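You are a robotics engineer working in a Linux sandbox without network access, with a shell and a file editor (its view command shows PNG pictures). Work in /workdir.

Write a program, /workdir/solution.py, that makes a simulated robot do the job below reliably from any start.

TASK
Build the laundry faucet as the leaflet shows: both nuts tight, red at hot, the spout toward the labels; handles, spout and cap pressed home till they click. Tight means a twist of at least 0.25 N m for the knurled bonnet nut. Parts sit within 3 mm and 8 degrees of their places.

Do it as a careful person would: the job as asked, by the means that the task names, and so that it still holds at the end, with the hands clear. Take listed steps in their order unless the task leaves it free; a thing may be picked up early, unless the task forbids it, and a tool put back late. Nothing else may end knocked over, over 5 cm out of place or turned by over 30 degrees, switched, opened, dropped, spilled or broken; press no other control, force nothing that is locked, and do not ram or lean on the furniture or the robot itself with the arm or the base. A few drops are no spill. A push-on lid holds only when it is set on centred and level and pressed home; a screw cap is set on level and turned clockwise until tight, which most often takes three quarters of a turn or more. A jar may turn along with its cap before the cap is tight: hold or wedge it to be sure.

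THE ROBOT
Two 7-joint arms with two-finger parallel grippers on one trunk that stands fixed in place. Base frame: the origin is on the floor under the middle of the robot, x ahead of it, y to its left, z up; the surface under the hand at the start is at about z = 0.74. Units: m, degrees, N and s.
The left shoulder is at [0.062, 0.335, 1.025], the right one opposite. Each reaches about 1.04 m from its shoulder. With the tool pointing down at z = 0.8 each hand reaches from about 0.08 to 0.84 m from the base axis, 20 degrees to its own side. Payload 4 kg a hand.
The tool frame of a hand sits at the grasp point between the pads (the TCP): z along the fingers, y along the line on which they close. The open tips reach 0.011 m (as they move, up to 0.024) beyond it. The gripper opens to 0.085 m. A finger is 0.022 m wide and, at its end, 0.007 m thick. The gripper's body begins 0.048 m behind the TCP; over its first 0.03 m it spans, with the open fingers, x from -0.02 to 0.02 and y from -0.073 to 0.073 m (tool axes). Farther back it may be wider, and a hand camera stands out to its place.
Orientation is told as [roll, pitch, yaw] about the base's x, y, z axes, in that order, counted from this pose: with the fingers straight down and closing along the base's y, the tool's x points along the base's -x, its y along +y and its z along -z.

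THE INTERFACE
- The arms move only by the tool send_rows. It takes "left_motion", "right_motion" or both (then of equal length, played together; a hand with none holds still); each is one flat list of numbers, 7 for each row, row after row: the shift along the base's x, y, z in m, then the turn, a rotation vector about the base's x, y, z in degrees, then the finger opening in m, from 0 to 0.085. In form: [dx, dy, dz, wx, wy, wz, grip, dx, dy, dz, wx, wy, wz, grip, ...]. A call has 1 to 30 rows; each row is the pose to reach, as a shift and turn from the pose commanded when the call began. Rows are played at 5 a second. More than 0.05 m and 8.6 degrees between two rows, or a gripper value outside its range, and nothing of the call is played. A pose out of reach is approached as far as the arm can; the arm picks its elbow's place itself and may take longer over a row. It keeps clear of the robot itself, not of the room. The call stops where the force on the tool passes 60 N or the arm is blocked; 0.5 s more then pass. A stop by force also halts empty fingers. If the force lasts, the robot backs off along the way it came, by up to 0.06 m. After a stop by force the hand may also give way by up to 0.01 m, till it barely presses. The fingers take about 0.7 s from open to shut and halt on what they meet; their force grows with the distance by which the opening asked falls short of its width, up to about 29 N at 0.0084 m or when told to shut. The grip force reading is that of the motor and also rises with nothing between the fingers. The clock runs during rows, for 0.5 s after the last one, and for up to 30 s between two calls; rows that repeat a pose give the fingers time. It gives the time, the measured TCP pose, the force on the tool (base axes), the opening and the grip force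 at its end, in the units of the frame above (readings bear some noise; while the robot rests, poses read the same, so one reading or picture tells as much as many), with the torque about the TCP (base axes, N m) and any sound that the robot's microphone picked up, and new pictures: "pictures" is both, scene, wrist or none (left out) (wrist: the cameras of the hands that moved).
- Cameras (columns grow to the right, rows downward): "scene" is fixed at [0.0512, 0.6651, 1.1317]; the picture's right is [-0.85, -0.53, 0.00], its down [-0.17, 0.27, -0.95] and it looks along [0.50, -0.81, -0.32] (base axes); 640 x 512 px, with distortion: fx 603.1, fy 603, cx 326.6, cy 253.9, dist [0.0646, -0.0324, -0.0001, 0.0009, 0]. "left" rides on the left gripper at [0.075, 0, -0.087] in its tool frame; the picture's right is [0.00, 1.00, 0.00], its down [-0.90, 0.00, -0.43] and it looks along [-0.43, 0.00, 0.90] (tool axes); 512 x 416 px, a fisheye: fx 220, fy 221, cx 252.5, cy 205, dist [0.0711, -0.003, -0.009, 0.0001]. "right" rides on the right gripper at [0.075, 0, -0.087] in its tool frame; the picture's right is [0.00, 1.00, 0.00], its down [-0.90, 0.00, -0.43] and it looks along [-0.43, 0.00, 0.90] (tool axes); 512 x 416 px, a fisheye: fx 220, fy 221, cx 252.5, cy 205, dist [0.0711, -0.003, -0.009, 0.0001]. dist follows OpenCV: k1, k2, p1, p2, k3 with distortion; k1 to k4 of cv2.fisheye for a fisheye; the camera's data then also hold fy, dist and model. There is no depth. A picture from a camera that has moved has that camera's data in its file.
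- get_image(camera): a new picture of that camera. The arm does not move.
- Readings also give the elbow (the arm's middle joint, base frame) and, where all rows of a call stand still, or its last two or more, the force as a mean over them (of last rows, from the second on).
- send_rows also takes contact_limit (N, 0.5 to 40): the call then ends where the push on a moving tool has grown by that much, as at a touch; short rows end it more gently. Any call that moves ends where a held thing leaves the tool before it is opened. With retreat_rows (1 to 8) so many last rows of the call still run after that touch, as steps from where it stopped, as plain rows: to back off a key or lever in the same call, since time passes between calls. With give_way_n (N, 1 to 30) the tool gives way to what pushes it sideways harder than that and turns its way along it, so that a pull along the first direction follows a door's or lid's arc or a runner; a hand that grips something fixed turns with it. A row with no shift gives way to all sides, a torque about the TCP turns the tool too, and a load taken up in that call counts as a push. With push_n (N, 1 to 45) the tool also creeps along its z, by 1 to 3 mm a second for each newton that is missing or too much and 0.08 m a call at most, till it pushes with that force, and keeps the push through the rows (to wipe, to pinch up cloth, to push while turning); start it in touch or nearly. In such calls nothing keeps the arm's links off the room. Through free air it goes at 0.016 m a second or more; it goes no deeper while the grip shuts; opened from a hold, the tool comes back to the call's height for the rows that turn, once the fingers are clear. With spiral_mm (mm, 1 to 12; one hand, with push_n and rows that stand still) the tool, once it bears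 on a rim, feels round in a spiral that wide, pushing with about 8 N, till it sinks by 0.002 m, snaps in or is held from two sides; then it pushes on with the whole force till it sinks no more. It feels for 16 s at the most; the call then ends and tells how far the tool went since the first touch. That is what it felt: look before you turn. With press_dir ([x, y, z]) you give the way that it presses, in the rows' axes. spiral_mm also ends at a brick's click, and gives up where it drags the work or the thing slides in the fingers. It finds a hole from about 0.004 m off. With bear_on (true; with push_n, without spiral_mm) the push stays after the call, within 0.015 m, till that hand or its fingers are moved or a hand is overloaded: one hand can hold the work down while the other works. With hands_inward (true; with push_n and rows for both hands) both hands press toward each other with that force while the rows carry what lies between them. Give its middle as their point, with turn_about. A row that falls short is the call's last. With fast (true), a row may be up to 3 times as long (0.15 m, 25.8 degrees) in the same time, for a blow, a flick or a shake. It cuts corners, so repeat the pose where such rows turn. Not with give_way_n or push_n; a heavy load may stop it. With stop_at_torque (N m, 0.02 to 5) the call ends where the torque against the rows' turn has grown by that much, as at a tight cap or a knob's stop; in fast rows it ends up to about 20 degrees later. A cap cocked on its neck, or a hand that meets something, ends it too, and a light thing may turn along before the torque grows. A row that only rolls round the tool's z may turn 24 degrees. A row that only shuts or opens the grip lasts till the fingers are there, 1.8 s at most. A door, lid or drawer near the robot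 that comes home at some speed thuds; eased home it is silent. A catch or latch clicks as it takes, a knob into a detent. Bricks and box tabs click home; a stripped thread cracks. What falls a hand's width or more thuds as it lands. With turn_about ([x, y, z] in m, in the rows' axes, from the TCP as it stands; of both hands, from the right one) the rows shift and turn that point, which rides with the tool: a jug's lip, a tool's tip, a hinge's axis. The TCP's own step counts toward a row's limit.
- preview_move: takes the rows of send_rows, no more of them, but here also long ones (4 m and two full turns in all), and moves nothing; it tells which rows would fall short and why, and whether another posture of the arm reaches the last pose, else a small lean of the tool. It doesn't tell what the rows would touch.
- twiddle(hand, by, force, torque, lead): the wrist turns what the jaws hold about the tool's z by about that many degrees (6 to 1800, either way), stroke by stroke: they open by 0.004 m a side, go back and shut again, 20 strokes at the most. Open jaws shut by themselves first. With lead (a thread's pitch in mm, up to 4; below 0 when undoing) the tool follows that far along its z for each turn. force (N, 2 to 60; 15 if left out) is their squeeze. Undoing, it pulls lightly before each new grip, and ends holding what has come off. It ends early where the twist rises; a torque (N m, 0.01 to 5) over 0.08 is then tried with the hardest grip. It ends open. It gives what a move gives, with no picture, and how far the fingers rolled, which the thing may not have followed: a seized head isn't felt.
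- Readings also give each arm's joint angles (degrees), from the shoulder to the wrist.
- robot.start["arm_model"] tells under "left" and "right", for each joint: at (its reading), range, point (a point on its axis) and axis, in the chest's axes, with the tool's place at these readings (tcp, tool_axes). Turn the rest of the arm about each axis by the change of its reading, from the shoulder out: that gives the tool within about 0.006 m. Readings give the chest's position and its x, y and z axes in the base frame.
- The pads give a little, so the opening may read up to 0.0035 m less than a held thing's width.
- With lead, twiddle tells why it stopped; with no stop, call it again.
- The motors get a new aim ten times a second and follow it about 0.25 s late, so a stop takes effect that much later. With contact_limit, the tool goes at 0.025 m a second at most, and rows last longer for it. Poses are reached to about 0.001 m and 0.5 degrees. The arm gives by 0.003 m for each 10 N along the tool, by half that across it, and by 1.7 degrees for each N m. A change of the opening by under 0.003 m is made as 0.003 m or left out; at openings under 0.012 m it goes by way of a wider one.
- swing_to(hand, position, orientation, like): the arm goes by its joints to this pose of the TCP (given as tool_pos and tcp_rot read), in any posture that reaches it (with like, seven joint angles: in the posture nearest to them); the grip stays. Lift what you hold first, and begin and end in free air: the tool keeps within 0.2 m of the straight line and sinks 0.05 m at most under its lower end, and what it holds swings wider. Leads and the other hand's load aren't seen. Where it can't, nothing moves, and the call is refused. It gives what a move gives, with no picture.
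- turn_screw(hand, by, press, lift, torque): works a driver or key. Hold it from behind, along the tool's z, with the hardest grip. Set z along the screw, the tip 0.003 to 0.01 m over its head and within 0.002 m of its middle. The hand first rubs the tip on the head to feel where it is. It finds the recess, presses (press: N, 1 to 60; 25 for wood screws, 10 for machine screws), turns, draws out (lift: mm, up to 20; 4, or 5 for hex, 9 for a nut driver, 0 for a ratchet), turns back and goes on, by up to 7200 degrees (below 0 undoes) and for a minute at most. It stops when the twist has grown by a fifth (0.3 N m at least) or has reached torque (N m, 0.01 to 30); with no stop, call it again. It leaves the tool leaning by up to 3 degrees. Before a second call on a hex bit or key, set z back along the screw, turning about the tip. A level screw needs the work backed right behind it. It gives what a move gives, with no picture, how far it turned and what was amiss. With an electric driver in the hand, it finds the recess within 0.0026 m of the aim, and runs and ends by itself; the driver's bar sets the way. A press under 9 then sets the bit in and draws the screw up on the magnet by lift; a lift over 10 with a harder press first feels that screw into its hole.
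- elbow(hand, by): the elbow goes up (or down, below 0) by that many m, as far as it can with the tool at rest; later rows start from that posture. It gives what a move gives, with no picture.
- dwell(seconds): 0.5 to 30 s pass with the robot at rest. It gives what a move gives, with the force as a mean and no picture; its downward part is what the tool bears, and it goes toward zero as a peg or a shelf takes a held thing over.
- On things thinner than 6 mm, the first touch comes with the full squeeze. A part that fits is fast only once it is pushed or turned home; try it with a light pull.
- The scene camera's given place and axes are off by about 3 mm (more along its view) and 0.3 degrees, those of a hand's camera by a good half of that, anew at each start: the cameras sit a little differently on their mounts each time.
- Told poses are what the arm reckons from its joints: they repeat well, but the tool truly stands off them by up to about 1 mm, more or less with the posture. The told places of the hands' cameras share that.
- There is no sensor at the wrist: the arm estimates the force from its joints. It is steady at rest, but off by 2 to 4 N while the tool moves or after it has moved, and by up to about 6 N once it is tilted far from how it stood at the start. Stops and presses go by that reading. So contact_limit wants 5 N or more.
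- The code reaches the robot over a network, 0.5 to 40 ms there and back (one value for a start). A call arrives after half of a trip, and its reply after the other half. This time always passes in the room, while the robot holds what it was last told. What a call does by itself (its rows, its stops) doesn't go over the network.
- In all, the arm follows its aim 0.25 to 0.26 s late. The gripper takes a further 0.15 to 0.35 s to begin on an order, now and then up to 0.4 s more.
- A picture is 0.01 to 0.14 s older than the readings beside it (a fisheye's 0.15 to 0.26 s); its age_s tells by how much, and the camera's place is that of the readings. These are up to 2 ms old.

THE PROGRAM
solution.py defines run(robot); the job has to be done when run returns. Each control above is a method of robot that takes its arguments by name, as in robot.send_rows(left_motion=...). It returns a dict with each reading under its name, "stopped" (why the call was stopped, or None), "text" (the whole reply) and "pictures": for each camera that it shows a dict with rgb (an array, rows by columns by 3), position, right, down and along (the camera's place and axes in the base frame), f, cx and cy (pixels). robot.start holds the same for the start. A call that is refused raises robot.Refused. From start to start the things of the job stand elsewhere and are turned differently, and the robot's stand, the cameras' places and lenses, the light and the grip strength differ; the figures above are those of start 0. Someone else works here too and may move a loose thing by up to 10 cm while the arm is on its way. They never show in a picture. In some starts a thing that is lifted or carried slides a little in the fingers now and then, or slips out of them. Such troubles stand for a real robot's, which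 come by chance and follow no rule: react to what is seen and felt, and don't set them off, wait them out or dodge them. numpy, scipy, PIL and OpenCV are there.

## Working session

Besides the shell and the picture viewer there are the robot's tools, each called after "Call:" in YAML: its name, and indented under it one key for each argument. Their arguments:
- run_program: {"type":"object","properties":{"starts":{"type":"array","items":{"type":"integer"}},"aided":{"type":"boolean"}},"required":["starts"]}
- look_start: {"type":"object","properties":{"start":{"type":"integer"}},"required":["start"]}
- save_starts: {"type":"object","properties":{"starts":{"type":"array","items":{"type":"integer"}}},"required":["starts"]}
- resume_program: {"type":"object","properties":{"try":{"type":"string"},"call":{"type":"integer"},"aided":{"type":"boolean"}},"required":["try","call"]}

Start 0 reads:
clock: 0.0
left_tool_pos: [0.4526, 0.0799, 1.0505]
left_tcp_rot: [0.0, 0.0, 0.0]
left_ft_force: [0.0, 0.0, 0.0]
left_moment: [0.0, 0.0, 0.0]
left_width: 0.0852
left_grasp_force: 0.0
left_joint angles: [17.5, 23.6, -23.1, 77.7, 9.1, 80.5, 139.7]
left_elbow: [0.2209, 0.286, 1.4111]
right_tool_pos: [0.4026, -0.2224, 1.1123]
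right_tcp_rot: [0.1, -0.1, 0.0]
right_ft_force: [0.0, 0.0, 0.0]
right_moment: [0.0, 0.0, 0.0]
right_width: 0.0852
right_grasp_force: 0.0
right_joint angles: [-40.0, 25.3, -86.7, 86.2, 25.3, 91.9, 134.6]
right_elbow: [0.1858, -0.4511, 1.4079]
chest position: [0.0, 0.0, 1.0249]
chest axes: [[1.0, 0.0, 0.0], [0.0, 1.0, 0.0], [0.0, 0.0, 1.0]]
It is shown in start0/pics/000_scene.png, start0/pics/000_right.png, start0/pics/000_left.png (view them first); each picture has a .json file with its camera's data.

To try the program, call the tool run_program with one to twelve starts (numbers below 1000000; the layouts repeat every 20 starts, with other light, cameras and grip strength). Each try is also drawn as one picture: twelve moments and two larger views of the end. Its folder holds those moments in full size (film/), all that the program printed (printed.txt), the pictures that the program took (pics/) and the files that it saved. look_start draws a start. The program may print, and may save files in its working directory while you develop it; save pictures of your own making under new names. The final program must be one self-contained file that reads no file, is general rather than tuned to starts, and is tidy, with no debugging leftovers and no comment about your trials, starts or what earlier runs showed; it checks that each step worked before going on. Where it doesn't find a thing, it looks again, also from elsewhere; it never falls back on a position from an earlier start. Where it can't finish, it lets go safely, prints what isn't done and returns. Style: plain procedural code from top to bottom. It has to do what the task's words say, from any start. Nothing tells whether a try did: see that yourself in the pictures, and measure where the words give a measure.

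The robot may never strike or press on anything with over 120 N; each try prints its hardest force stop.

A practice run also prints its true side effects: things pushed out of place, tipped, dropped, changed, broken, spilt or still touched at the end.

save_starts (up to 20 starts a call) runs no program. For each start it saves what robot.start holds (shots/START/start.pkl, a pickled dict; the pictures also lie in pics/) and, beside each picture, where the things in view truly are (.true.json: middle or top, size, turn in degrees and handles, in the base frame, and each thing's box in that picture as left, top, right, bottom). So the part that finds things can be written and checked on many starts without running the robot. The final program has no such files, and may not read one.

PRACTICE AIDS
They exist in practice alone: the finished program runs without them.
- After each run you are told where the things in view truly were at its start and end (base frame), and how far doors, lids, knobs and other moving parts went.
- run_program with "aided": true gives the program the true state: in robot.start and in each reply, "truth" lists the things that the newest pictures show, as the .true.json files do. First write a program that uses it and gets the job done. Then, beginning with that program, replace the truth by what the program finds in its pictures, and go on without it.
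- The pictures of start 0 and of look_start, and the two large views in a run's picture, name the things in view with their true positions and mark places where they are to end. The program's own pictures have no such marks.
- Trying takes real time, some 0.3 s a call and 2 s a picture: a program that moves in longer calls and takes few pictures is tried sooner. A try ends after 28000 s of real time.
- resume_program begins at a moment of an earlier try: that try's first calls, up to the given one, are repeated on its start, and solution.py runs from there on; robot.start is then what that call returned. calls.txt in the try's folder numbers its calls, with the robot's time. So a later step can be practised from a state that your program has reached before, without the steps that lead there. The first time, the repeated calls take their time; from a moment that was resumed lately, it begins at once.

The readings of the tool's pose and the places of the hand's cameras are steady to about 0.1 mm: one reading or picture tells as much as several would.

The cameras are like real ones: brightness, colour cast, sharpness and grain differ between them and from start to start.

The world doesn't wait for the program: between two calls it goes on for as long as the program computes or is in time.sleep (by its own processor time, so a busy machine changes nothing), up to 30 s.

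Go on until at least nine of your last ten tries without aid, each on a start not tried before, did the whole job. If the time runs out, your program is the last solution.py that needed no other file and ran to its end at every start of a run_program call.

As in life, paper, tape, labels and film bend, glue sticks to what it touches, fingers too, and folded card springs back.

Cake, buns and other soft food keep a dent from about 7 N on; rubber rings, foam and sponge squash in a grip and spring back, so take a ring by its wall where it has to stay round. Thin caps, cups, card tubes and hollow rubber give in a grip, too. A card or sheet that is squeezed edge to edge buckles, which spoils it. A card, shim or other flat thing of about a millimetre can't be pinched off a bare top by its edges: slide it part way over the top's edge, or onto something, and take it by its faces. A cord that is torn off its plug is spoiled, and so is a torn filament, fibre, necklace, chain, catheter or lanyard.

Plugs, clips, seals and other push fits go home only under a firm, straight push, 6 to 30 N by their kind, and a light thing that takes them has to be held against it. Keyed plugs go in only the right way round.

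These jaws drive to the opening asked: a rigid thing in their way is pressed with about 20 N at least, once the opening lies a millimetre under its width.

```bash
cd /workdir; ls -laR . | head -50; for f in start0/pics/*.json; do echo $f; cat $f; echo; done; nproc; free -g; python3 -V
```

```text
.:
total 16
drwxr-xr-x  4 agent agent 4096 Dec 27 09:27 .
drwxr-xr-x 22 root  root  4096 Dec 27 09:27 ..
drwxr-xr-x  2 agent agent 4096 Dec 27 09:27 pics
drwxr-xr-x  3 agent agent 4096 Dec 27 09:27 start0

./pics:
total 8
drwxr-xr-x 2 agent agent 4096 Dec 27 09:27 .
drwxr-xr-x 4 agent agent 4096 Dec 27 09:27 ..

./start0:
total 12
drwxr-xr-x 3 agent agent 4096 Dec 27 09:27 .
drwxr-xr-x 4 agent agent 4096 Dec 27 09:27 ..
drwxr-xr-x 2 agent agent 4096 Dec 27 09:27 pics

./start0/pics:
total 1180
drwxr-xr-x 2 agent agent   4096 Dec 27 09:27 .
drwxr-xr-x 3 agent agent   4096 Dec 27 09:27 ..
-rw-r--r-- 1 agent agent    269 Jan  1  1970 000_left.json
-rw-r--r-- 1 agent agent 357510 Jan  1  1970 000_left.png
-rw-r--r-- 1 agent agent    269 Jan  1  1970 000_right.json
-rw-r--r-- 1 agent agent 291256 Jan  1  1970 000_right.png
-rw-r--r-- 1 agent agent    276 Jan  1  1970 000_scene.json
-rw-r--r-- 1 agent agent 528633 Jan  1  1970 000_scene.png
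start0/pics/000_left.json
{"position": [0.377, 0.0795, 1.1376], "right": [0.0005, 1.0, -0.0006], "down": [0.903, -0.0002, 0.4298], "along": [0.4298, -0.0007, -0.903], "f": 220.0, "cx": 252.5, "cy": 205.0, "fy": 221.0, "dist": [0.0711, -0.003, -0.009, 0.0001], "model": "fisheye", "age_s": 0.191}
start0/pics/000_right.json
{"position": [0.3272, -0.222, 1.1999], "right": [0.0007, 1.0, 0.001], "down": [0.9015, -0.0011, 0.4328], "along": [0.4328, 0.0005, -0.9015], "f": 220.0, "cx": 252.5, "cy": 205.0, "fy": 221.0, "dist": [0.0711, -0.003, -0.009, 0.0001], "model": "fisheye", "age_s": 0.203}
start0/pics/000_scene.json
{"position": [0.0512, 0.6651, 1.1317], "right": [-0.8499, -0.527, 0.0], "down": [-0.1681, 0.2711, -0.9478], "along": [0.4994, -0.8055, -0.319], "f": 603.1, "cx": 326.6, "cy": 253.9, "fy": 603.0, "dist": [0.0646, -0.0324, -0.0001, 0.0009, 0], "model": "radial", "age_s": 0.053}
2
               total        used        free      shared  buff/cache   available
Mem:               3           0           3           0           0           3
Swap:              0           0           0
Python 3.13.15
```

View /workdir/start0/pics/000_scene.png

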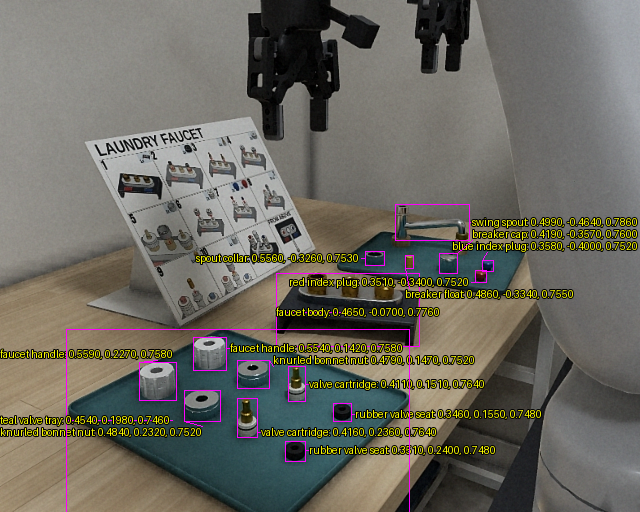

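View /workdir/start0/pics/000_right.png

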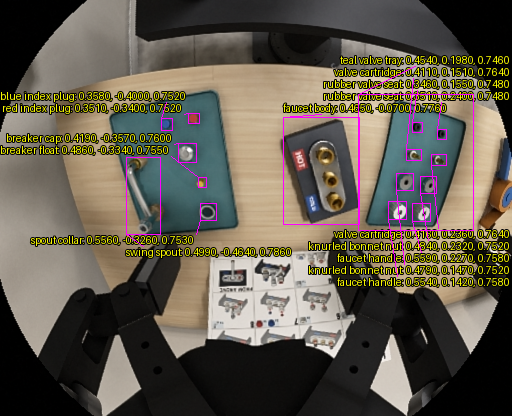

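View /workdir/start0/pics/000_left.png

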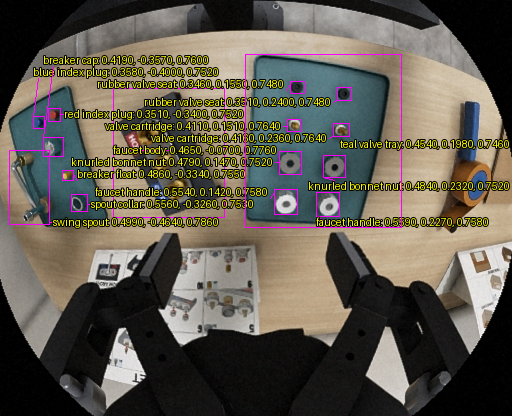

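Call:
save_starts:
  starts: [0,1,2,3,4,5,6,7,8,9,10,11,12,13,14,15,16,17,18,19]

```text
shots/0: start.pkl, pics/000_scene.true.json, pics/000_right.true.json, pics/000_left.true.json
shots/1: start.pkl, pics/000_scene.true.json, pics/000_right.true.json, pics/000_left.true.json
shots/2: start.pkl, pics/000_scene.true.json, pics/000_right.true.json, pics/000_left.true.json
shots/3: start.pkl, pics/000_scene.true.json, pics/000_right.true.json, pics/000_left.true.json
shots/4: start.pkl, pics/000_scene.true.json, pics/000_right.true.json, pics/000_left.true.json
shots/5: start.pkl, pics/000_scene.true.json, pics/000_right.true.json, pics/000_left.true.json
shots/6: start.pkl, pics/000_scene.true.json, pics/000_right.true.json, pics/000_left.true.json
shots/7: start.pkl, pics/000_scene.true.json, pics/000_right.true.json, pics/000_left.true.json
shots/8: start.pkl, pics/000_scene.true.json, pics/000_right.true.json, pics/000_left.true.json
shots/9: start.pkl, pics/000_scene.true.json, pics/000_right.true.json, pics/000_left.true.json
shots/10: start.pkl, pics/000_scene.true.json, pics/000_right.true.json, pics/000_left.true.json
shots/11: start.pkl, pics/000_scene.true.json, pics/000_right.true.json, pics/000_left.true.json
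shots/12: start.pkl, pics/000_scene.true.json, pics/000_right.true.json, pics/000_left.true.json
shots/13: start.pkl, pics/000_scene.true.json, pics/000_right.true.json, pics/000_left.true.json
shots/14: start.pkl, pics/000_scene.true.json, pics/000_right.true.json, pics/000_left.true.json
shots/15: start.pkl, pics/000_scene.true.json, pics/000_right.true.json, pics/000_left.true.json
shots/16: start.pkl, pics/000_scene.true.json, pics/000_right.true.json, pics/000_left.true.json
shots/17: start.pkl, pics/000_scene.true.json, pics/000_right.true.json, pics/000_left.true.json
shots/18: start.pkl, pics/000_scene.true.json, pics/000_right.true.json, pics/000_left.true.json
shots/19: start.pkl, pics/000_scene.true.json, pics/000_right.true.json, pics/000_left.true.json
```

```bash
cd /workdir; ls -R shots/0; cat shots/0/pics/000_scene.true.json; echo; cat shots/0/pics/000_left.true.json; python3 -c "
import pickle
d=pickle.load(open('shots/0/start.pkl','rb'))
for k,v in d.items():
    if k=='pictures':
        for c,p in v.items(): print(c,{a:(b.shape if a=='rgb' else b) for a,b in p.items()})
    else: print(k,v)
"; pip list 2>/dev/null
```

```text
shots/0:
pics
start.pkl

shots/0/pics:
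000_left.json
000_left.png
000_left.true.json
000_right.json
000_right.png
000_right.true.json
000_scene.json
000_scene.png
000_scene.true.json
{"time_s": 0.0, "things": [{"name": "faucet body", "centre": [0.465, -0.07, 0.776], "size": [0.2, 0.12, 0.072], "yaw": 20.0, "tilt": 0, "foot_top_z": [0.74, 0.812], "box": [276, 273, 419, 346]}, {"name": "rubber valve seat", "centre": [0.351, 0.24, 0.748], "size": [0.02, 0.02, 0.009], "yaw": -93.0, "tilt": 0, "foot_top_z": [0.744, 0.753], "box": [285, 441, 305, 461]}, {"name": "valve cartridge", "centre": [0.416, 0.236, 0.764], "size": [0.02, 0.02, 0.04], "yaw": -93.0, "tilt": 0, "foot_top_z": [0.744, 0.784], "box": [237, 398, 257, 437]}, {"name": "red index plug", "centre": [0.351, -0.34, 0.752], "size": [0.019, 0.019, 0.016], "yaw": -83.0, "tilt": 0, "foot_top_z": [0.744, 0.76], "box": [475, 270, 486, 282]}, {"name": "rubber valve seat", "centre": [0.346, 0.155, 0.748], "size": [0.02, 0.02, 0.009], "yaw": -93.0, "tilt": 0, "foot_top_z": [0.744, 0.753], "box": [333, 403, 351, 421]}, {"name": "valve cartridge", "centre": [0.411, 0.151, 0.764], "size": [0.02, 0.02, 0.04], "yaw": -93.0, "tilt": 0, "foot_top_z": [0.744, 0.784], "box": [288, 366, 305, 401]}, {"name": "blue index plug", "centre": [0.358, -0.4, 0.752], "size": [0.019, 0.019, 0.016], "yaw": -83.0, "tilt": 0, "foot_top_z": [0.744, 0.76], "box": [482, 260, 493, 271]}, {"name": "spout collar", "centre": [0.556, -0.326, 0.753], "size": [0.035, 0.035, 0.018], "yaw": -83.0, "tilt": 0, "foot_top_z": [0.744, 0.761], "box": [365, 251, 384, 265]}, {"name": "breaker float", "centre": [0.486, -0.334, 0.755], "size": [0.014, 0.014, 0.023], "yaw": -83.0, "tilt": 0, "foot_top_z": [0.744, 0.767], "box": [405, 255, 413, 268]}, {"name": "knurled bonnet nut", "centre": [0.484, 0.232, 0.752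], "size": [0.038, 0.038, 0.017], "yaw": -93.0, "tilt": 0, "foot_top_z": [0.744, 0.761], "box": [184, 390, 220, 421]}, {"name": "faucet handle", "centre": [0.559, 0.227, 0.758], "size": [0.038, 0.038, 0.029], "yaw": -93.0, "tilt": 0, "foot_top_z": [0.744, 0.773], "box": [139, 362, 176, 400]}, {"name": "knurled bonnet nut", "centre": [0.479, 0.147, 0.752], "size": [0.038, 0.038, 0.017], "yaw": -93.0, "tilt": 0, "foot_top_z": [0.744, 0.761], "box": [237, 360, 269, 388]}, {"name": "faucet handle", "centre": [0.554, 0.142, 0.758], "size": [0.038, 0.038, 0.029], "yaw": -93.0, "tilt": 0, "foot_top_z": [0.744, 0.773], "box": [193, 337, 226, 370]}, {"name": "swing spout", "centre": [0.499, -0.464, 0.786], "size": [0.031, 0.155, 0.084], "yaw": -83.0, "tilt": 0, "foot_top_z": [0.744, 0.828], "handles": [[0.561, -0.456, 0.794]], "box": [395, 204, 469, 240]}, {"name": "breaker cap", "centre": [0.419, -0.357, 0.76], "size": [0.031, 0.031, 0.032], "yaw": -83.0, "tilt": 0, "foot_top_z": [0.744, 0.775], "box": [439, 253, 457, 273]}, {"name": "teal valve tray", "centre": [0.454, 0.198, 0.746], "size": [0.25, 0.31, 0.012], "yaw": -93.0, "tilt": 0, "foot_top_z": [0.74, 0.752], "box": [66, 329, 409, 518]}]}
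{"time_s": 0.0, "things": [{"name": "faucet body", "centre": [0.465, -0.07, 0.776], "size": [0.2, 0.12, 0.072], "yaw": 20.0, "tilt": 0, "foot_top_z": [0.74, 0.812], "box": [113, 88, 224, 217]}, {"name": "rubber valve seat", "centre": [0.351, 0.24, 0.748], "size": [0.02, 0.02, 0.009], "yaw": -93.0, "tilt": 0, "foot_top_z": [0.744, 0.753], "box": [337, 87, 351, 100]}, {"name": "valve cartridge", "centre": [0.416, 0.236, 0.764], "size": [0.02, 0.02, 0.04], "yaw": -93.0, "tilt": 0, "foot_top_z": [0.744, 0.784], "box": [333, 123, 349, 136]}, {"name": "red index plug", "centre": [0.351, -0.34, 0.752], "size": [0.019, 0.019, 0.016], "yaw": -83.0, "tilt": 0, "foot_top_z": [0.744, 0.76], "box": [48, 108, 60, 121]}, {"name": "rubber valve seat", "centre": [0.346, 0.155, 0.748], "size": [0.02, 0.02, 0.009], "yaw": -93.0, "tilt": 0, "foot_top_z": [0.744, 0.753], "box": [290, 81, 304, 93]}, {"name": "valve cartridge", "centre": [0.411, 0.151, 0.764], "size": [0.02, 0.02, 0.04], "yaw": -93.0, "tilt": 0, "foot_top_z": [0.744, 0.784], "box": [287, 119, 300, 131]}, {"name": "blue index plug", "centre": [0.358, -0.4, 0.752], "size": [0.019, 0.019, 0.016], "yaw": -83.0, "tilt": 0, "foot_top_z": [0.744, 0.76], "box": [33, 116, 44, 128]}, {"name": "spout collar", "centre": [0.556, -0.326, 0.753], "size": [0.035, 0.035, 0.018], "yaw": -83.0, "tilt": 0, "foot_top_z": [0.744, 0.761], "box": [71, 194, 87, 211]}, {"name": "breaker float", "centre": [0.486, -0.334, 0.755], "size": [0.014, 0.014, 0.023], "yaw": -83.0, "tilt": 0, "foot_top_z": [0.744, 0.767], "box": [62, 170, 73, 180]}, {"name": "knurled bonnet nut", "centre": [0.484, 0.232, 0.752], "size": [0.038, 0.038, 0.017], "yaw": -93.0, "tilt": 0, "foot_top_z": [0.744, 0.761], "box": [323, 155, 345, 177]}, {"name": "faucet handle", "centre":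 [0.559, 0.227, 0.758], "size": [0.038, 0.038, 0.029], "yaw": -93.0, "tilt": 0, "foot_top_z": [0.744, 0.773], "box": [316, 192, 339, 216]}, {"name": "knurled bonnet nut", "centre": [0.479, 0.147, 0.752], "size": [0.038, 0.038, 0.017], "yaw": -93.0, "tilt": 0, "foot_top_z": [0.744, 0.761], "box": [279, 151, 301, 174]}, {"name": "faucet handle", "centre": [0.554, 0.142, 0.758], "size": [0.038, 0.038, 0.029], "yaw": -93.0, "tilt": 0, "foot_top_z": [0.744, 0.773], "box": [274, 189, 297, 214]}, {"name": "swing spout", "centre": [0.499, -0.464, 0.786], "size": [0.031, 0.155, 0.084], "yaw": -83.0, "tilt": 0, "foot_top_z": [0.744, 0.828], "handles": [[0.561, -0.456, 0.794]], "box": [9, 150, 49, 224]}, {"name": "breaker cap", "centre": [0.419, -0.357, 0.76], "size": [0.031, 0.031, 0.032], "yaw": -83.0, "tilt": 0, "foot_top_z": [0.744, 0.775], "box": [43, 137, 63, 156]}, {"name": "teal valve tray", "centre": [0.454, 0.198, 0.746], "size": [0.25, 0.31, 0.012], "yaw": -93.0, "tilt": 0, "foot_top_z": [0.74, 0.752], "box": [245, 54, 401, 227]}]}stopped None
text clock: 0.0
left_tool_pos: [0.4526, 0.0799, 1.0505]
left_tcp_rot: [0.0, 0.0, 0.0]
left_ft_force: [0.0, 0.0, 0.0]
left_moment: [0.0, 0.0, 0.0]
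left_width: 0.0852
left_grasp_force: 0.0
left_joint angles: [17.5, 23.6, -23.1, 77.7, 9.1, 80.5, 139.7]
left_elbow: [0.2209, 0.286, 1.4111]
right_tool_pos: [0.4026, -0.2224, 1.1123]
right_tcp_rot: [0.1, -0.1, 0.0]
right_ft_force: [0.0, 0.0, 0.0]
right_moment: [0.0, 0.0, 0.0]
right_width: 0.0852
right_grasp_force: 0.0
right_joint angles: [-40.0, 25.3, -86.7, 86.2, 25.3, 91.9, 134.6]
right_elbow: [0.1858, -0.4511, 1.4079]
chest position: [0.0, 0.0, 1.0249]
chest axes: [[1.0, 0.0, 0.0], [0.0, 1.0, 0.0], [0.0, 0.0, 1.0]]
clock 0.0
left_tool_pos [0.4526, 0.0799, 1.0505]
left_tcp_rot [0.0, 0.0, 0.0]
left_ft_force [0.0, 0.0, 0.0]
left_moment [0.0, 0.0, 0.0]
left_width 0.0852
left_grasp_force 0.0
left_joint angles [17.5, 23.6, -23.1, 77.7, 9.1, 80.5, 139.7]
left_elbow [0.2209, 0.286, 1.4111]
right_tool_pos [0.4026, -0.2224, 1.1123]
right_tcp_rot [0.1, -0.1, 0.0]
right_ft_force [0.0, 0.0, 0.0]
right_moment [0.0, 0.0, 0.0]
right_width 0.0852
right_grasp_force 0.0
right_joint angles [-40.0, 25.3, -86.7, 86.2, 25.3, 91.9, 134.6]
right_elbow [0.1858, -0.4511, 1.4079]
chest position [0.0, 0.0, 1.0249]
chest axes [[1.0, 0.0, 0.0], [0.0, 1.0, 0.0], [0.0, 0.0, 1.0]]
scene {'position': array([0.0512, 0.6651, 1.1317]), 'right': array([-0.8499, -0.527 ,  0.    ]), 'down': array([-0.1681,  0.2711, -0.9478]), 'along': array([ 0.4994, -0.8055, -0.319 ]), 'f': 603.1, 'cx': 326.6, 'cy': 253.9, 'fy': 603.0, 'dist': array([ 0.0646, -0.0324, -0.0001,  0.0009,  0.    ]), 'model': 'radial', 'age_s': 0.053, 'rgb': (512, 640, 3)}
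right {'position': array([ 0.3272, -0.222 ,  1.1999]), 'right': array([7.e-04, 1.e+00, 1.e-03]), 'down': array([ 0.9015, -0.0011,  0.4328]), 'along': array([ 4.328e-01,  5.000e-04, -9.015e-01]), 'f': 220.0, 'cx': 252.5, 'cy': 205.0, 'fy': 221.0, 'dist': array([ 0.0711, -0.003 , -0.009 ,  0.0001]), 'model': 'fisheye', 'age_s': 0.203, 'rgb': (416, 512, 3)}
left {'position': array([0.377 , 0.0795, 1.1376]), 'right': array([ 5.e-04,  1.e+00, -6.e-04]), 'down': array([ 9.030e-01, -2.000e-04,  4.298e-01]), 'along': array([ 4.298e-01, -7.000e-04, -9.030e-01]), 'f': 220.0, 'cx': 252.5, 'cy': 205.0, 'fy': 221.0, 'dist': array([ 0.0711, -0.003 , -0.009 ,  0.0001]), 'model': 'fisheye', 'age_s': 0.191, 'rgb': (416, 512, 3)}
arm_model {'left': {'at': [17.47, 23.65, -23.06, 77.73, 9.13, 80.47, 139.74], 'range': [[-175.0, 175.0], [-126.0, 126.0], [-175.0, 175.0], [2.0, 145.0], [-175.0, 175.0], [-117.0, 117.0], [-175.0, 175.0]], 'point': [[0.06, 0.33, -0.1284], [0.0616, 0.3351, 0.0], [0.144, 0.3159, 0.1927], [0.2206, 0.2856, 0.3864], [0.3734, 0.1478, 0.3528], [0.4529, 0.0801, 0.3353], [0.4527, 0.0799, 0.1678]], 'axis': [[0.0, 0.0, -1.0], [0.3001, 0.9539, 0.0], [0.3826, -0.1204, 0.916], [0.6185, 0.7699, -0.1571], [0.752, -0.6379, -0.1659], [0.6468, 0.7626, -0.0007], [-0.0007, -0.0003, -1.0]], 'slides': [False, False, False, False, False, False, False], 'tcp': [0.4526, 0.0798, 0.0258], 'tool_axes': [[-1.0, 0.0008, 0.0007], [0.0008, 1.0, -0.0003], [-0.0007, -0.0003, -1.0]]}, 'right': {'at': [-40.05, 25.29, -86.75, 86.21, 25.31, 91.9, 134.57], 'range': [[-175.0, 175.0], [-126.0, 126.0], [-175.0, 175.0], [2.0, 145.0], [-175.0, 175.0], [-117.0, 117.0], [-175.0, 175.0]], 'point': [[0.06, -0.33, -0.1284], [0.0565, -0.3341, 0.0], [0.1212, -0.3968, 0.1902], [0.1858, -0.4507, 0.3832], [0.328, -0.2984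, 0.3933], [0.4022, -0.2229, 0.3971], [0.4024, -0.2226, 0.2296]], 'axis': [[0.0, 0.0, 1.0], [0.6434, 0.7655, 0.0], [-0.327, 0.2748, -0.9042], [-0.6545, 0.6243, 0.4265], [-0.7018, -0.7115, -0.0357], [-0.7119, 0.7023, -0.0008], [-0.0023, -0.0012, 1.0]], 'slides': [False, False, False, False, False, False, False], 'tcp': [0.4028, -0.2224, 0.0876], 'tool_axes': [[-1.0, 0.0006, -0.0023], [0.0006, 1.0, 0.0012], [0.0023, 0.0012, -1.0]]}}
```

```bash
cd /workdir; cat > tab.py <<'E'
import json,pickle,numpy as np
for s in range(20):
    th={}
    for c in ['scene','left','right']:
        for t in json.load(open(f'shots/{s}/pics/000_{c}.true.json'))['things']:
            th[(t['name'],tuple(t['centre']))]=t
    d=pickle.load(open(f'shots/{s}/start.pkl','rb'))
    print('---',s,d['left_tool_pos'],d['left_tcp_rot'],d['right_tool_pos'],d['right_tcp_rot'],d['chest position'],d['pictures']['scene']['position'], d['left_joint angles'], d['right_joint angles'])
    for k in sorted(th):
        t=th[k]
        print('   ',t['name'],t['centre'],t['size'],t['yaw'],t['tilt'],t['foot_top_z'],t.get('handles',''))
E
python3 tab.py > tab.txt; head -60 tab.txt; grep -E '^---|faucet body|tray|swing' tab.txt | cut -c1-220
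python3 -c "
from PIL import Image
for c,sz in [('scene',(400,320)),('left',(400,325)),('right',(400,325))]:
    M=Image.new('RGB',(sz[0]*5,sz[1]*4))
    for s in range(20):
        M.paste(Image.open(f'shots/{s}/pics/000_{c}.png').resize(sz),((s%5)*sz[0],(s//5)*sz[1]))
    M.save(f'/tmp/m_{c}.png')
"
```

```text
--- 0 [0.4526, 0.0799, 1.0505] [0.0, 0.0, 0.0] [0.4026, -0.2224, 1.1123] [0.1, -0.1, 0.0] [0.0, 0.0, 1.0249] [0.0512 0.6651 1.1317] [17.5, 23.6, -23.1, 77.7, 9.1, 80.5, 139.7] [-40.0, 25.3, -86.7, 86.2, 25.3, 91.9, 134.6]
    blue index plug [0.358, -0.4, 0.752] [0.019, 0.019, 0.016] -83.0 0 [0.744, 0.76] 
    breaker cap [0.419, -0.357, 0.76] [0.031, 0.031, 0.032] -83.0 0 [0.744, 0.775] 
    breaker float [0.486, -0.334, 0.755] [0.014, 0.014, 0.023] -83.0 0 [0.744, 0.767] 
    faucet body [0.465, -0.07, 0.776] [0.2, 0.12, 0.072] 20.0 0 [0.74, 0.812] 
    faucet handle [0.554, 0.142, 0.758] [0.038, 0.038, 0.029] -93.0 0 [0.744, 0.773] 
    faucet handle [0.559, 0.227, 0.758] [0.038, 0.038, 0.029] -93.0 0 [0.744, 0.773] 
    knurled bonnet nut [0.479, 0.147, 0.752] [0.038, 0.038, 0.017] -93.0 0 [0.744, 0.761] 
    knurled bonnet nut [0.484, 0.232, 0.752] [0.038, 0.038, 0.017] -93.0 0 [0.744, 0.761] 
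    red index plug [0.351, -0.34, 0.752] [0.019, 0.019, 0.016] -83.0 0 [0.744, 0.76] 
    rubber valve seat [0.346, 0.155, 0.748] [0.02, 0.02, 0.009] -93.0 0 [0.744, 0.753] 
    rubber valve seat [0.351, 0.24, 0.748] [0.02, 0.02, 0.009] -93.0 0 [0.744, 0.753] 
    spout collar [0.556, -0.326, 0.753] [0.035, 0.035, 0.018] -83.0 0 [0.744, 0.761] 
    swing spout [0.499, -0.464, 0.786] [0.031, 0.155, 0.084] -83.0 0 [0.744, 0.828] [[0.561, -0.456, 0.794]]
    teal valve tray [0.454, 0.198, 0.746] [0.25, 0.31, 0.012] -93.0 0 [0.74, 0.752] 
    valve cartridge [0.411, 0.151, 0.764] [0.02, 0.02, 0.04] -93.0 0 [0.744, 0.784] 
    valve cartridge [0.416, 0.236, 0.764] [0.02, 0.02, 0.04] -93.0 0 [0.744, 0.784] 
--- 1 [0.4502, 0.0924, 1.0964] [0.0, 0.0, 0.0] [0.4604, -0.3753, 1.0406] [-0.1, 0.0, 0.1] [0.0001, -0.0001, 1.0246] [0.0498 0.6695 1.1057] [17.3, 21.4, -21.6, 72.2, 7.8, 87.8, 142.1] [41.9, 22.5, 69.3, 93.2, -21.3, 79.2, -149.8]
    blue index plug [0.347, -0.37, 0.752] [0.019, 0.019, 0.016] -101.0 0 [0.744, 0.76] 
    breaker cap [0.417, -0.347, 0.76] [0.031, 0.031, 0.032] -101.0 0 [0.744, 0.775] 
    breaker float [0.489, -0.346, 0.755] [0.014, 0.014, 0.023] -101.0 0 [0.744, 0.767] 
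    faucet body [0.424, -0.089, 0.776] [0.2, 0.12, 0.072] 1.0 0 [0.74, 0.812] 
    faucet handle [0.563, 0.13, 0.758] [0.038, 0.038, 0.029] -91.0 0 [0.744, 0.773] 
    faucet handle [0.565, 0.215, 0.758] [0.038, 0.038, 0.029] -91.0 0 [0.744, 0.773] 
    knurled bonnet nut [0.488, 0.131, 0.752] [0.038, 0.038, 0.017] -91.0 0 [0.744, 0.761] 
    knurled bonnet nut [0.49, 0.216, 0.752] [0.038, 0.038, 0.017] -91.0 0 [0.744, 0.761] 
    red index plug [0.358, -0.311, 0.752] [0.019, 0.019, 0.016] -101.0 0 [0.744, 0.76] 
    rubber valve seat [0.355, 0.134, 0.748] [0.02, 0.02, 0.009] -91.0 0 [0.744, 0.753] 
    rubber valve seat [0.357, 0.219, 0.748] [0.02, 0.02, 0.009] -91.0 0 [0.744, 0.753] 
    spout collar [0.558, -0.359, 0.753] [0.035, 0.035, 0.018] -101.0 0 [0.744, 0.761] 
    swing spout [0.463, -0.473, 0.786] [0.031, 0.155, 0.084] -101.0 0 [0.744, 0.828] [[0.523, -0.485, 0.794]]
    teal spout tray [0.448, -0.399, 0.757] [0.25, 0.31, 0.034] -101.0 0 [0.74, 0.774] 
    valve cartridge [0.42, 0.133, 0.764] [0.02, 0.02, 0.04] -91.0 0 [0.744, 0.784] 
    valve cartridge [0.422, 0.218, 0.764] [0.02, 0.02, 0.04] -91.0 0 [0.744, 0.784] 
--- 2 [0.4226, 0.1818, 1.1126] [0.0, 0.0, 0.1] [0.4224, -0.1818, 1.0887] [0.1, -0.1, 0.0] [0.0001, -0.0001, 1.0249] [0.1044 0.7519 1.0742] [-0.1, 12.6, -28.7, 81.6, 6.0, 87.3, 151.7] [-13.2, 15.9, -47.0, 85.3, 11.6, 83.7, 146.1]
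    blue index plug [0.457, -0.239, 0.752] [0.019, 0.019, 0.016] -95.0 0 [0.744, 0.76] 
    breaker cap [0.524, -0.209, 0.76] [0.031, 0.031, 0.032] -95.0 0 [0.744, 0.775] 
    breaker float [0.595, -0.2, 0.755] [0.014, 0.014, 0.023] -95.0 0 [0.744, 0.767] 
    faucet body [0.593, 0.005, 0.776] [0.2, 0.12, 0.072] 88.0 0 [0.74, 0.812] 
    faucet handle [0.642, 0.252, 0.758] [0.038, 0.038, 0.029] -94.0 0 [0.744, 0.773] 
    faucet handle [0.647, 0.337, 0.758] [0.038, 0.038, 0.029] -94.0 0 [0.744, 0.773] 
    knurled bonnet nut [0.567, 0.256, 0.752] [0.038, 0.038, 0.017] -94.0 0 [0.744, 0.761] 
    knurled bonnet nut [0.572, 0.341, 0.752] [0.038, 0.038, 0.017] -94.0 0 [0.744, 0.761] 
    red index plug [0.462, -0.179, 0.752] [0.019, 0.019, 0.016] -95.0 0 [0.744, 0.76] 
    rubber valve seat [0.434, 0.265, 0.748] [0.02, 0.02, 0.009] -94.0 0 [0.744, 0.753] 
    rubber valve seat [0.439, 0.35, 0.748] [0.02, 0.02, 0.009] -94.0 0 [0.744, 0.753] 
    spout collar [0.665, -0.206, 0.753] [0.035, 0.035, 0.018] -95.0 0 [0.744, 0.761] 
    swing spout [0.583, -0.33, 0.786] [0.031, 0.155, 0.084] -95.0 0 [0.744, 0.828] [[0.644, -0.335, 0.794]]
    teal spout tray [0.561, -0.258, 0.757] [0.25, 0.31, 0.034] -95.0 0 [0.74, 0.774] 
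    valve cartridge [0.499, 0.261, 0.764] [0.02, 0.02, 0.04] -94.0 0 [0.744, 0.784] 
    valve cartridge [0.504, 0.346, 0.764] [0.02, 0.02, 0.04] -94.0 0 [0.744, 0.784] 
--- 3 [0.5221, 0.1507, 1.0208] [0.0, 0.0, 0.0] [0.4498, -0.3058, 1.0661] [-0.1, 0.0, 0.0] [-0.0002, -0.0001, 1.0249] [0.1408 0.7388 1.173 ] [4.8, 29.4, -27.5, 75.4, 13.4, 78.3, 148.1] [-47.3, 34.4, -86.8, 88.5, 34.5, 89.4, 140.8]
    blue index plug [0.44, -0.386, 0.752] [0.019, 0.019, 0.016] -83.0 0 [0.744, 0.76] 
    breaker cap [0.501, -0.343, 0.76] [0.031, 0.031, 0.032] -83.0 0 [0.744, 0.775] 
    breaker float [0.568, -0.32, 0.755] [0.014, 0.014, 0.023] -83.0 0 [0.744, 0.767] 
    faucet body [0.554, -0.082, 0.776] [0.2, 0.12, 0.072] 82.0 0 [0.74, 0.812] 
    faucet handle [0.664, 0.224, 0.758] [0.038, 0.038, 0.029] -93.0 0 [0.744, 0.773] 
    faucet handle [0.669, 0.309, 0.758] [0.038, 0.038, 0.029] -93.0 0 [0.744, 0.773] 
    knurled bonnet nut [0.59, 0.228, 0.752] [0.038, 0.038, 0.017] -93.0 0 [0.744, 0.761] 
    knurled bonnet nut [0.594, 0.313, 0.752] [0.038, 0.038, 0.017] -93.0 0 [0.744, 0.761] 
--- 0 [0.4526, 0.0799, 1.0505] [0.0, 0.0, 0.0] [0.4026, -0.2224, 1.1123] [0.1, -0.1, 0.0] [0.0, 0.0, 1.0249] [0.0512 0.6651 1.1317] [17.5, 23.6, -23.1, 77.7, 9.1, 80.5, 139.7] [-40.0, 25.3, -86.7, 86.2, 25.3, 91.9, 134.6
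    faucet body [0.465, -0.07, 0.776] [0.2, 0.12, 0.072] 20.0 0 [0.74, 0.812] 
    swing spout [0.499, -0.464, 0.786] [0.031, 0.155, 0.084] -83.0 0 [0.744, 0.828] [[0.561, -0.456, 0.794]]
    teal valve tray [0.454, 0.198, 0.746] [0.25, 0.31, 0.012] -93.0 0 [0.74, 0.752] 
--- 1 [0.4502, 0.0924, 1.0964] [0.0, 0.0, 0.0] [0.4604, -0.3753, 1.0406] [-0.1, 0.0, 0.1] [0.0001, -0.0001, 1.0246] [0.0498 0.6695 1.1057] [17.3, 21.4, -21.6, 72.2, 7.8, 87.8, 142.1] [41.9, 22.5, 69.3, 93.2, -21.3, 79.2,
    faucet body [0.424, -0.089, 0.776] [0.2, 0.12, 0.072] 1.0 0 [0.74, 0.812] 
    swing spout [0.463, -0.473, 0.786] [0.031, 0.155, 0.084] -101.0 0 [0.744, 0.828] [[0.523, -0.485, 0.794]]
    teal spout tray [0.448, -0.399, 0.757] [0.25, 0.31, 0.034] -101.0 0 [0.74, 0.774] 
--- 2 [0.4226, 0.1818, 1.1126] [0.0, 0.0, 0.1] [0.4224, -0.1818, 1.0887] [0.1, -0.1, 0.0] [0.0001, -0.0001, 1.0249] [0.1044 0.7519 1.0742] [-0.1, 12.6, -28.7, 81.6, 6.0, 87.3, 151.7] [-13.2, 15.9, -47.0, 85.3, 11.6, 83.7
    faucet body [0.593, 0.005, 0.776] [0.2, 0.12, 0.072] 88.0 0 [0.74, 0.812] 
    swing spout [0.583, -0.33, 0.786] [0.031, 0.155, 0.084] -95.0 0 [0.744, 0.828] [[0.644, -0.335, 0.794]]
    teal spout tray [0.561, -0.258, 0.757] [0.25, 0.31, 0.034] -95.0 0 [0.74, 0.774] 
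--- 3 [0.5221, 0.1507, 1.0208] [0.0, 0.0, 0.0] [0.4498, -0.3058, 1.0661] [-0.1, 0.0, 0.0] [-0.0002, -0.0001, 1.0249] [0.1408 0.7388 1.173 ] [4.8, 29.4, -27.5, 75.4, 13.4, 78.3, 148.1] [-47.3, 34.4, -86.8, 88.5, 34.5, 89.
    faucet body [0.554, -0.082, 0.776] [0.2, 0.12, 0.072] 82.0 0 [0.74, 0.812] 
    swing spout [0.582, -0.449, 0.786] [0.031, 0.155, 0.084] -83.0 0 [0.744, 0.828] [[0.643, -0.442, 0.794]]
    teal valve tray [0.564, 0.28, 0.746] [0.25, 0.31, 0.012] -93.0 0 [0.74, 0.752] 
--- 4 [0.4944, 0.4262, 1.0408] [0.0, -0.1, -0.1] [0.4444, -0.1184, 1.0942] [0.0, 0.0, 0.0] [-0.0001, 0.0001, 1.0248] [0.1415 0.896  1.1689] [28.9, 28.6, 66.4, 85.5, -26.2, 82.9, -141.8] [6.7, 20.4, -33.0, 76.0, 11.0, 86.
    faucet body [0.387, 0.077, 0.776] [0.2, 0.12, 0.072] -41.0 0 [0.74, 0.812] 
    swing spout [0.414, -0.289, 0.786] [0.031, 0.155, 0.084] -87.0 0 [0.744, 0.828] [[0.476, -0.285, 0.794]]
    teal valve tray [0.402, 0.373, 0.746] [0.25, 0.31, 0.012] -89.0 0 [0.74, 0.752] 
--- 5 [0.4674, 0.2769, 1.0265] [0.0, 0.0, 0.0] [0.4414, -0.1298, 1.0496] [0.0, 0.0, 0.0] [-0.0, -0.0002, 1.0249] [-0.0054  0.818   1.08  ] [-22.7, 20.1, -41.6, 91.1, 13.8, 74.0, 159.1] [1.2, 21.3, -38.2, 84.4, 13.2, 78.9
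    faucet body [0.479, 0.052, 0.776] [0.2, 0.12, 0.072] 63.0 0 [0.74, 0.812] 
    swing spout [0.482, -0.315, 0.786] [0.031, 0.155, 0.084] -80.0 0 [0.744, 0.828] [[0.543, -0.304, 0.794]]
    teal valve tray [0.437, 0.347, 0.746] [0.25, 0.31, 0.012] -99.0 0 [0.74, 0.752] 
--- 6 [0.438, 0.1402, 1.0745] [0.0, 0.0, 0.1] [0.4896, -0.2359, 1.0345] [0.0, -0.1, 0.0] [-0.0, 0.0, 1.0247] [0.2072 0.7999 1.1309] [5.4, 17.9, -29.5, 82.3, 8.8, 82.1, 145.0] [-26.5, 31.5, -64.2, 84.4, 28.5, 81.6, 141.6]
    faucet body [0.448, -0.01, 0.776] [0.2, 0.12, 0.072] 128.0 0 [0.74, 0.812] 
    swing spout [0.521, -0.403, 0.786] [0.031, 0.155, 0.084] -89.0 0 [0.744, 0.828] [[0.583, -0.402, 0.794]]
    teal spout tray [0.492, -0.333, 0.757] [0.25, 0.31, 0.034] -89.0 0 [0.74, 0.774] 
--- 7 [0.5018, 0.2084, 1.0373] [0.0, 0.0, 0.1] [0.4053, -0.217, 1.0958] [0.0, -0.1, 0.1] [0.0002, 0.0, 1.0248] [0.1581 0.6994 1.2239] [-6.1, 24.6, -32.8, 80.9, 13.3, 78.3, 152.9] [-36.1, 19.7, -74.5, 88.4, 19.0, 86.3, 14
    faucet body [0.566, -0.029, 0.776] [0.2, 0.12, 0.072] -154.0 0 [0.74, 0.812] 
    swing spout [0.578, -0.394, 0.786] [0.031, 0.155, 0.084] -93.0 0 [0.744, 0.828] [[0.64, -0.397, 0.794]]
    teal valve tray [0.54, 0.26, 0.746] [0.25, 0.31, 0.012] -89.0 0 [0.74, 0.752] 
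--- 8 [0.5332, 0.3823, 1.01] [0.0, 0.0, 0.0] [0.4476, -0.1054, 1.0593] [0.0, 0.0, 0.0] [0.0001, 0.0001, 1.0249] [0.5474 0.9413 1.1859] [29.3, 32.8, 60.4, 83.4, -28.6, 80.3, -148.1] [10.5, 21.8, -29.1, 79.8, 10.5, 81.0, 1
    faucet body [0.615, 0.089, 0.776] [0.2, 0.12, 0.072] -158.0 0 [0.74, 0.812] 
    swing spout [0.613, -0.316, 0.786] [0.031, 0.155, 0.084] -88.0 0 [0.744, 0.828] [[0.675, -0.313, 0.794]]
    teal valve tray [0.601, 0.405, 0.746] [0.25, 0.31, 0.012] -93.0 0 [0.74, 0.752] 
--- 9 [0.4976, 0.2166, 1.0219] [-0.1, 0.0, -0.1] [0.4233, -0.1796, 1.0807] [0.0, -0.1, 0.0] [-0.0, 0.0001, 1.0247] [0.2491 0.8284 1.1142] [-8.1, 24.5, -33.9, 84.3, 13.8, 75.4, 153.2] [-11.9, 16.2, -45.7, 86.3, 11.6, 82.4
    faucet body [0.461, 0.01, 0.776] [0.2, 0.12, 0.072] -9.0 0 [0.74, 0.812] 
    swing spout [0.527, -0.355, 0.786] [0.031, 0.155, 0.084] -86.0 0 [0.744, 0.828] [[0.589, -0.351, 0.794]]
    teal valve tray [0.495, 0.287, 0.746] [0.25, 0.31, 0.012] -87.0 0 [0.74, 0.752] 
--- 10 [0.4489, 0.0989, 1.0602] [0.0, 0.0, 0.1] [0.4767, -0.2608, 1.0344] [-0.1, 0.1, 0.2] [0.0, -0.0, 1.0247] [0.0271 0.6919 1.0968] [14.1, 21.8, -24.8, 78.9, 9.1, 81.2, 141.2] [-34.0, 32.8, -72.0, 87.5, 31.3, 82.6, 140
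    faucet body [0.403, -0.063, 0.776] [0.2, 0.12, 0.072] 16.0 0 [0.74, 0.812] 
    swing spout [0.493, -0.506, 0.786] [0.031, 0.155, 0.084] -88.0 0 [0.744, 0.828] [[0.555, -0.503, 0.794]]
    teal valve tray [0.433, 0.217, 0.746] [0.25, 0.31, 0.012] -87.0 0 [0.74, 0.752] 
--- 11 [0.4356, 0.1463, 1.0603] [0.0, 0.0, 0.0] [0.4101, -0.2077, 1.0786] [0.0, 0.0, 0.1] [-0.0001, -0.0002, 1.0247] [0.0611 0.6899 1.0946] [-3.7, 19.9, -42.1, 85.0, 13.4, 80.2, 141.1] [-32.8, 21.2, -72.7, 89.9, 20.3, 83
    faucet body [0.561, -0.035, 0.776] [0.2, 0.12, 0.072] -17.0 0 [0.74, 0.812] 
    swing spout [0.646, -0.375, 0.786] [0.031, 0.155, 0.084] -82.0 0 [0.744, 0.828] [[0.708, -0.366, 0.794]]
    teal valve tray [0.611, 0.275, 0.746] [0.25, 0.31, 0.012] -92.0 0 [0.74, 0.752] 
--- 12 [0.4845, 0.2455, 1.0768] [0.0, 0.0, -0.1] [0.4476, -0.1048, 1.1123] [0.0, -0.1, 0.0] [0.0001, 0.0, 1.0246] [0.1858 0.792  1.2073] [-6.7, 18.7, -25.5, 80.2, 8.0, 82.9, 161.5] [14.9, 20.2, -23.2, 71.3, 7.8, 90.0, 14
    faucet body [0.58, 0.052, 0.776] [0.2, 0.12, 0.072] 177.0 0 [0.74, 0.812] 
    swing spout [0.624, -0.315, 0.786] [0.031, 0.155, 0.084] -93.0 0 [0.744, 0.828] [[0.685, -0.318, 0.794]]
    teal valve tray [0.587, 0.347, 0.746] [0.25, 0.31, 0.012] -89.0 0 [0.74, 0.752] 
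--- 13 [0.4459, 0.1104, 1.0594] [0.0, 0.0, 0.1] [0.5194, -0.2718, 1.0108] [0.0, 0.0, 0.0] [0.0, 0.0001, 1.0248] [0.1395 0.7045 1.1841] [7.0, 22.1, -33.8, 80.5, 12.3, 81.1, 139.2] [-30.7, 38.7, -68.9, 83.0, 36.0, 82.6, 14
    faucet body [0.595, -0.057, 0.776] [0.2, 0.12, 0.072] 87.0 0 [0.74, 0.812] 
    swing spout [0.629, -0.446, 0.786] [0.031, 0.155, 0.084] -82.0 0 [0.744, 0.828] [[0.69, -0.437, 0.794]]
    teal spout tray [0.591, -0.381, 0.757] [0.25, 0.31, 0.034] -82.0 0 [0.74, 0.774] 
--- 14 [0.4227, 0.1789, 1.0656] [0.0, 0.1, -0.1] [0.4887, -0.2386, 1.0085] [0.0, -0.1, 0.0] [0.0, 0.0001, 1.0246] [0.0997 0.7298 1.0674] [-5.7, 15.0, -36.7, 88.7, 9.0, 79.4, 148.4] [-25.4, 31.0, -59.8, 88.3, 27.3, 76.4, 
    faucet body [0.521, -0.016, 0.776] [0.2, 0.12, 0.072] 104.0 0 [0.74, 0.812] 
    swing spout [0.589, -0.373, 0.786] [0.031, 0.155, 0.084] -82.0 0 [0.744, 0.828] [[0.65, -0.365, 0.794]]
    teal spout tray [0.552, -0.308, 0.757] [0.25, 0.31, 0.034] -82.0 0 [0.74, 0.774] 
--- 15 [0.4421, 0.1262, 1.0664] [-0.1, -0.1, 0.0] [0.462, -0.2871, 1.044] [0.2, 0.1, -0.1] [0.0, 0.0001, 1.0247] [0.3051 0.6526 1.2573] [-1.1, 22.2, -43.2, 81.4, 15.1, 82.3, 138.0] [-42.4, 36.6, -84.1, 89.3, 36.3, 87.0, 
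    faucet body [0.492, -0.082, 0.776] [0.2, 0.12, 0.072] -16.0 0 [0.74, 0.812] 
    swing spout [0.586, -0.431, 0.786] [0.031, 0.155, 0.084] -94.0 0 [0.744, 0.828] [[0.648, -0.435, 0.794]]
    teal spout tray [0.563, -0.36, 0.757] [0.25, 0.31, 0.034] -94.0 0 [0.74, 0.774] 
--- 16 [0.4263, 0.1725, 1.064] [-0.1, 0.0, 0.0] [0.4013, -0.2247, 1.0969] [0.0, -0.1, 0.0] [-0.0, -0.0, 1.0247] [-0.0109  0.6917  1.0679] [-5.5, 16.0, -38.0, 88.0, 9.9, 79.4, 146.8] [-39.0, 18.8, -75.7, 89.1, 18.3, 86.2,
    faucet body [0.623, -0.052, 0.776] [0.2, 0.12, 0.072] -97.0 0 [0.74, 0.812] 
    swing spout [0.578, -0.426, 0.786] [0.031, 0.155, 0.084] -87.0 0 [0.744, 0.828] [[0.64, -0.423, 0.794]]
    teal valve tray [0.567, 0.271, 0.746] [0.25, 0.31, 0.012] -95.0 0 [0.74, 0.752] 
--- 17 [0.4473, 0.1078, 1.1169] [0.1, 0.0, 0.1] [0.4468, -0.3095, 1.0654] [0.0, 0.0, 0.0] [0.0, -0.0, 1.0246] [0.1052 0.7173 1.1942] [13.9, 20.2, -24.5, 70.5, 8.3, 91.0, 143.0] [-48.5, 34.8, -88.1, 89.2, 34.8, 89.5, 140.
    faucet body [0.434, -0.066, 0.776] [0.2, 0.12, 0.072] -21.0 0 [0.74, 0.812] 
    swing spout [0.54, -0.408, 0.786] [0.031, 0.155, 0.084] -77.0 0 [0.744, 0.828] [[0.601, -0.394, 0.794]]
    teal spout tray [0.497, -0.346, 0.757] [0.25, 0.31, 0.034] -77.0 0 [0.74, 0.774] 
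--- 18 [0.438, 0.138, 1.0969] [0.0, 0.0, 0.0] [0.4986, -0.2161, 1.0422] [0.1, -0.1, 0.0] [-0.0001, 0.0001, 1.0247] [0.1642 0.6883 1.2091] [9.1, 17.1, -24.9, 78.5, 7.1, 86.0, 146.5] [-22.1, 32.5, -62.7, 80.8, 28.7, 83.7, 
    faucet body [0.553, -0.066, 0.776] [0.2, 0.12, 0.072] 69.0 0 [0.74, 0.812] 
    swing spout [0.611, -0.401, 0.786] [0.031, 0.155, 0.084] -90.0 0 [0.744, 0.828] [[0.673, -0.401, 0.794]]
    teal spout tray [0.584, -0.331, 0.757] [0.25, 0.31, 0.034] -90.0 0 [0.74, 0.774] 
--- 19 [0.5167, 0.1688, 1.0414] [0.0, -0.1, 0.0] [0.4926, -0.3126, 1.0412] [0.3, -0.2, 0.3] [0.0, 0.0, 1.0249] [0.2238 0.7463 1.1507] [-4.3, 29.8, -40.3, 74.8, 18.9, 82.0, 145.2] [-39.0, 31.9, -68.3, 84.9, 29.5, 82.9, 15
    faucet body [0.482, -0.049, 0.776] [0.2, 0.12, 0.072] -108.0 0 [0.74, 0.812] 
    swing spout [0.502, -0.397, 0.786] [0.031, 0.155, 0.084] -94.0 0 [0.744, 0.828] [[0.564, -0.402, 0.794]]
    teal spout tray [0.479, -0.326, 0.757] [0.25, 0.31, 0.034] -94.0 0 [0.74, 0.774] 
```

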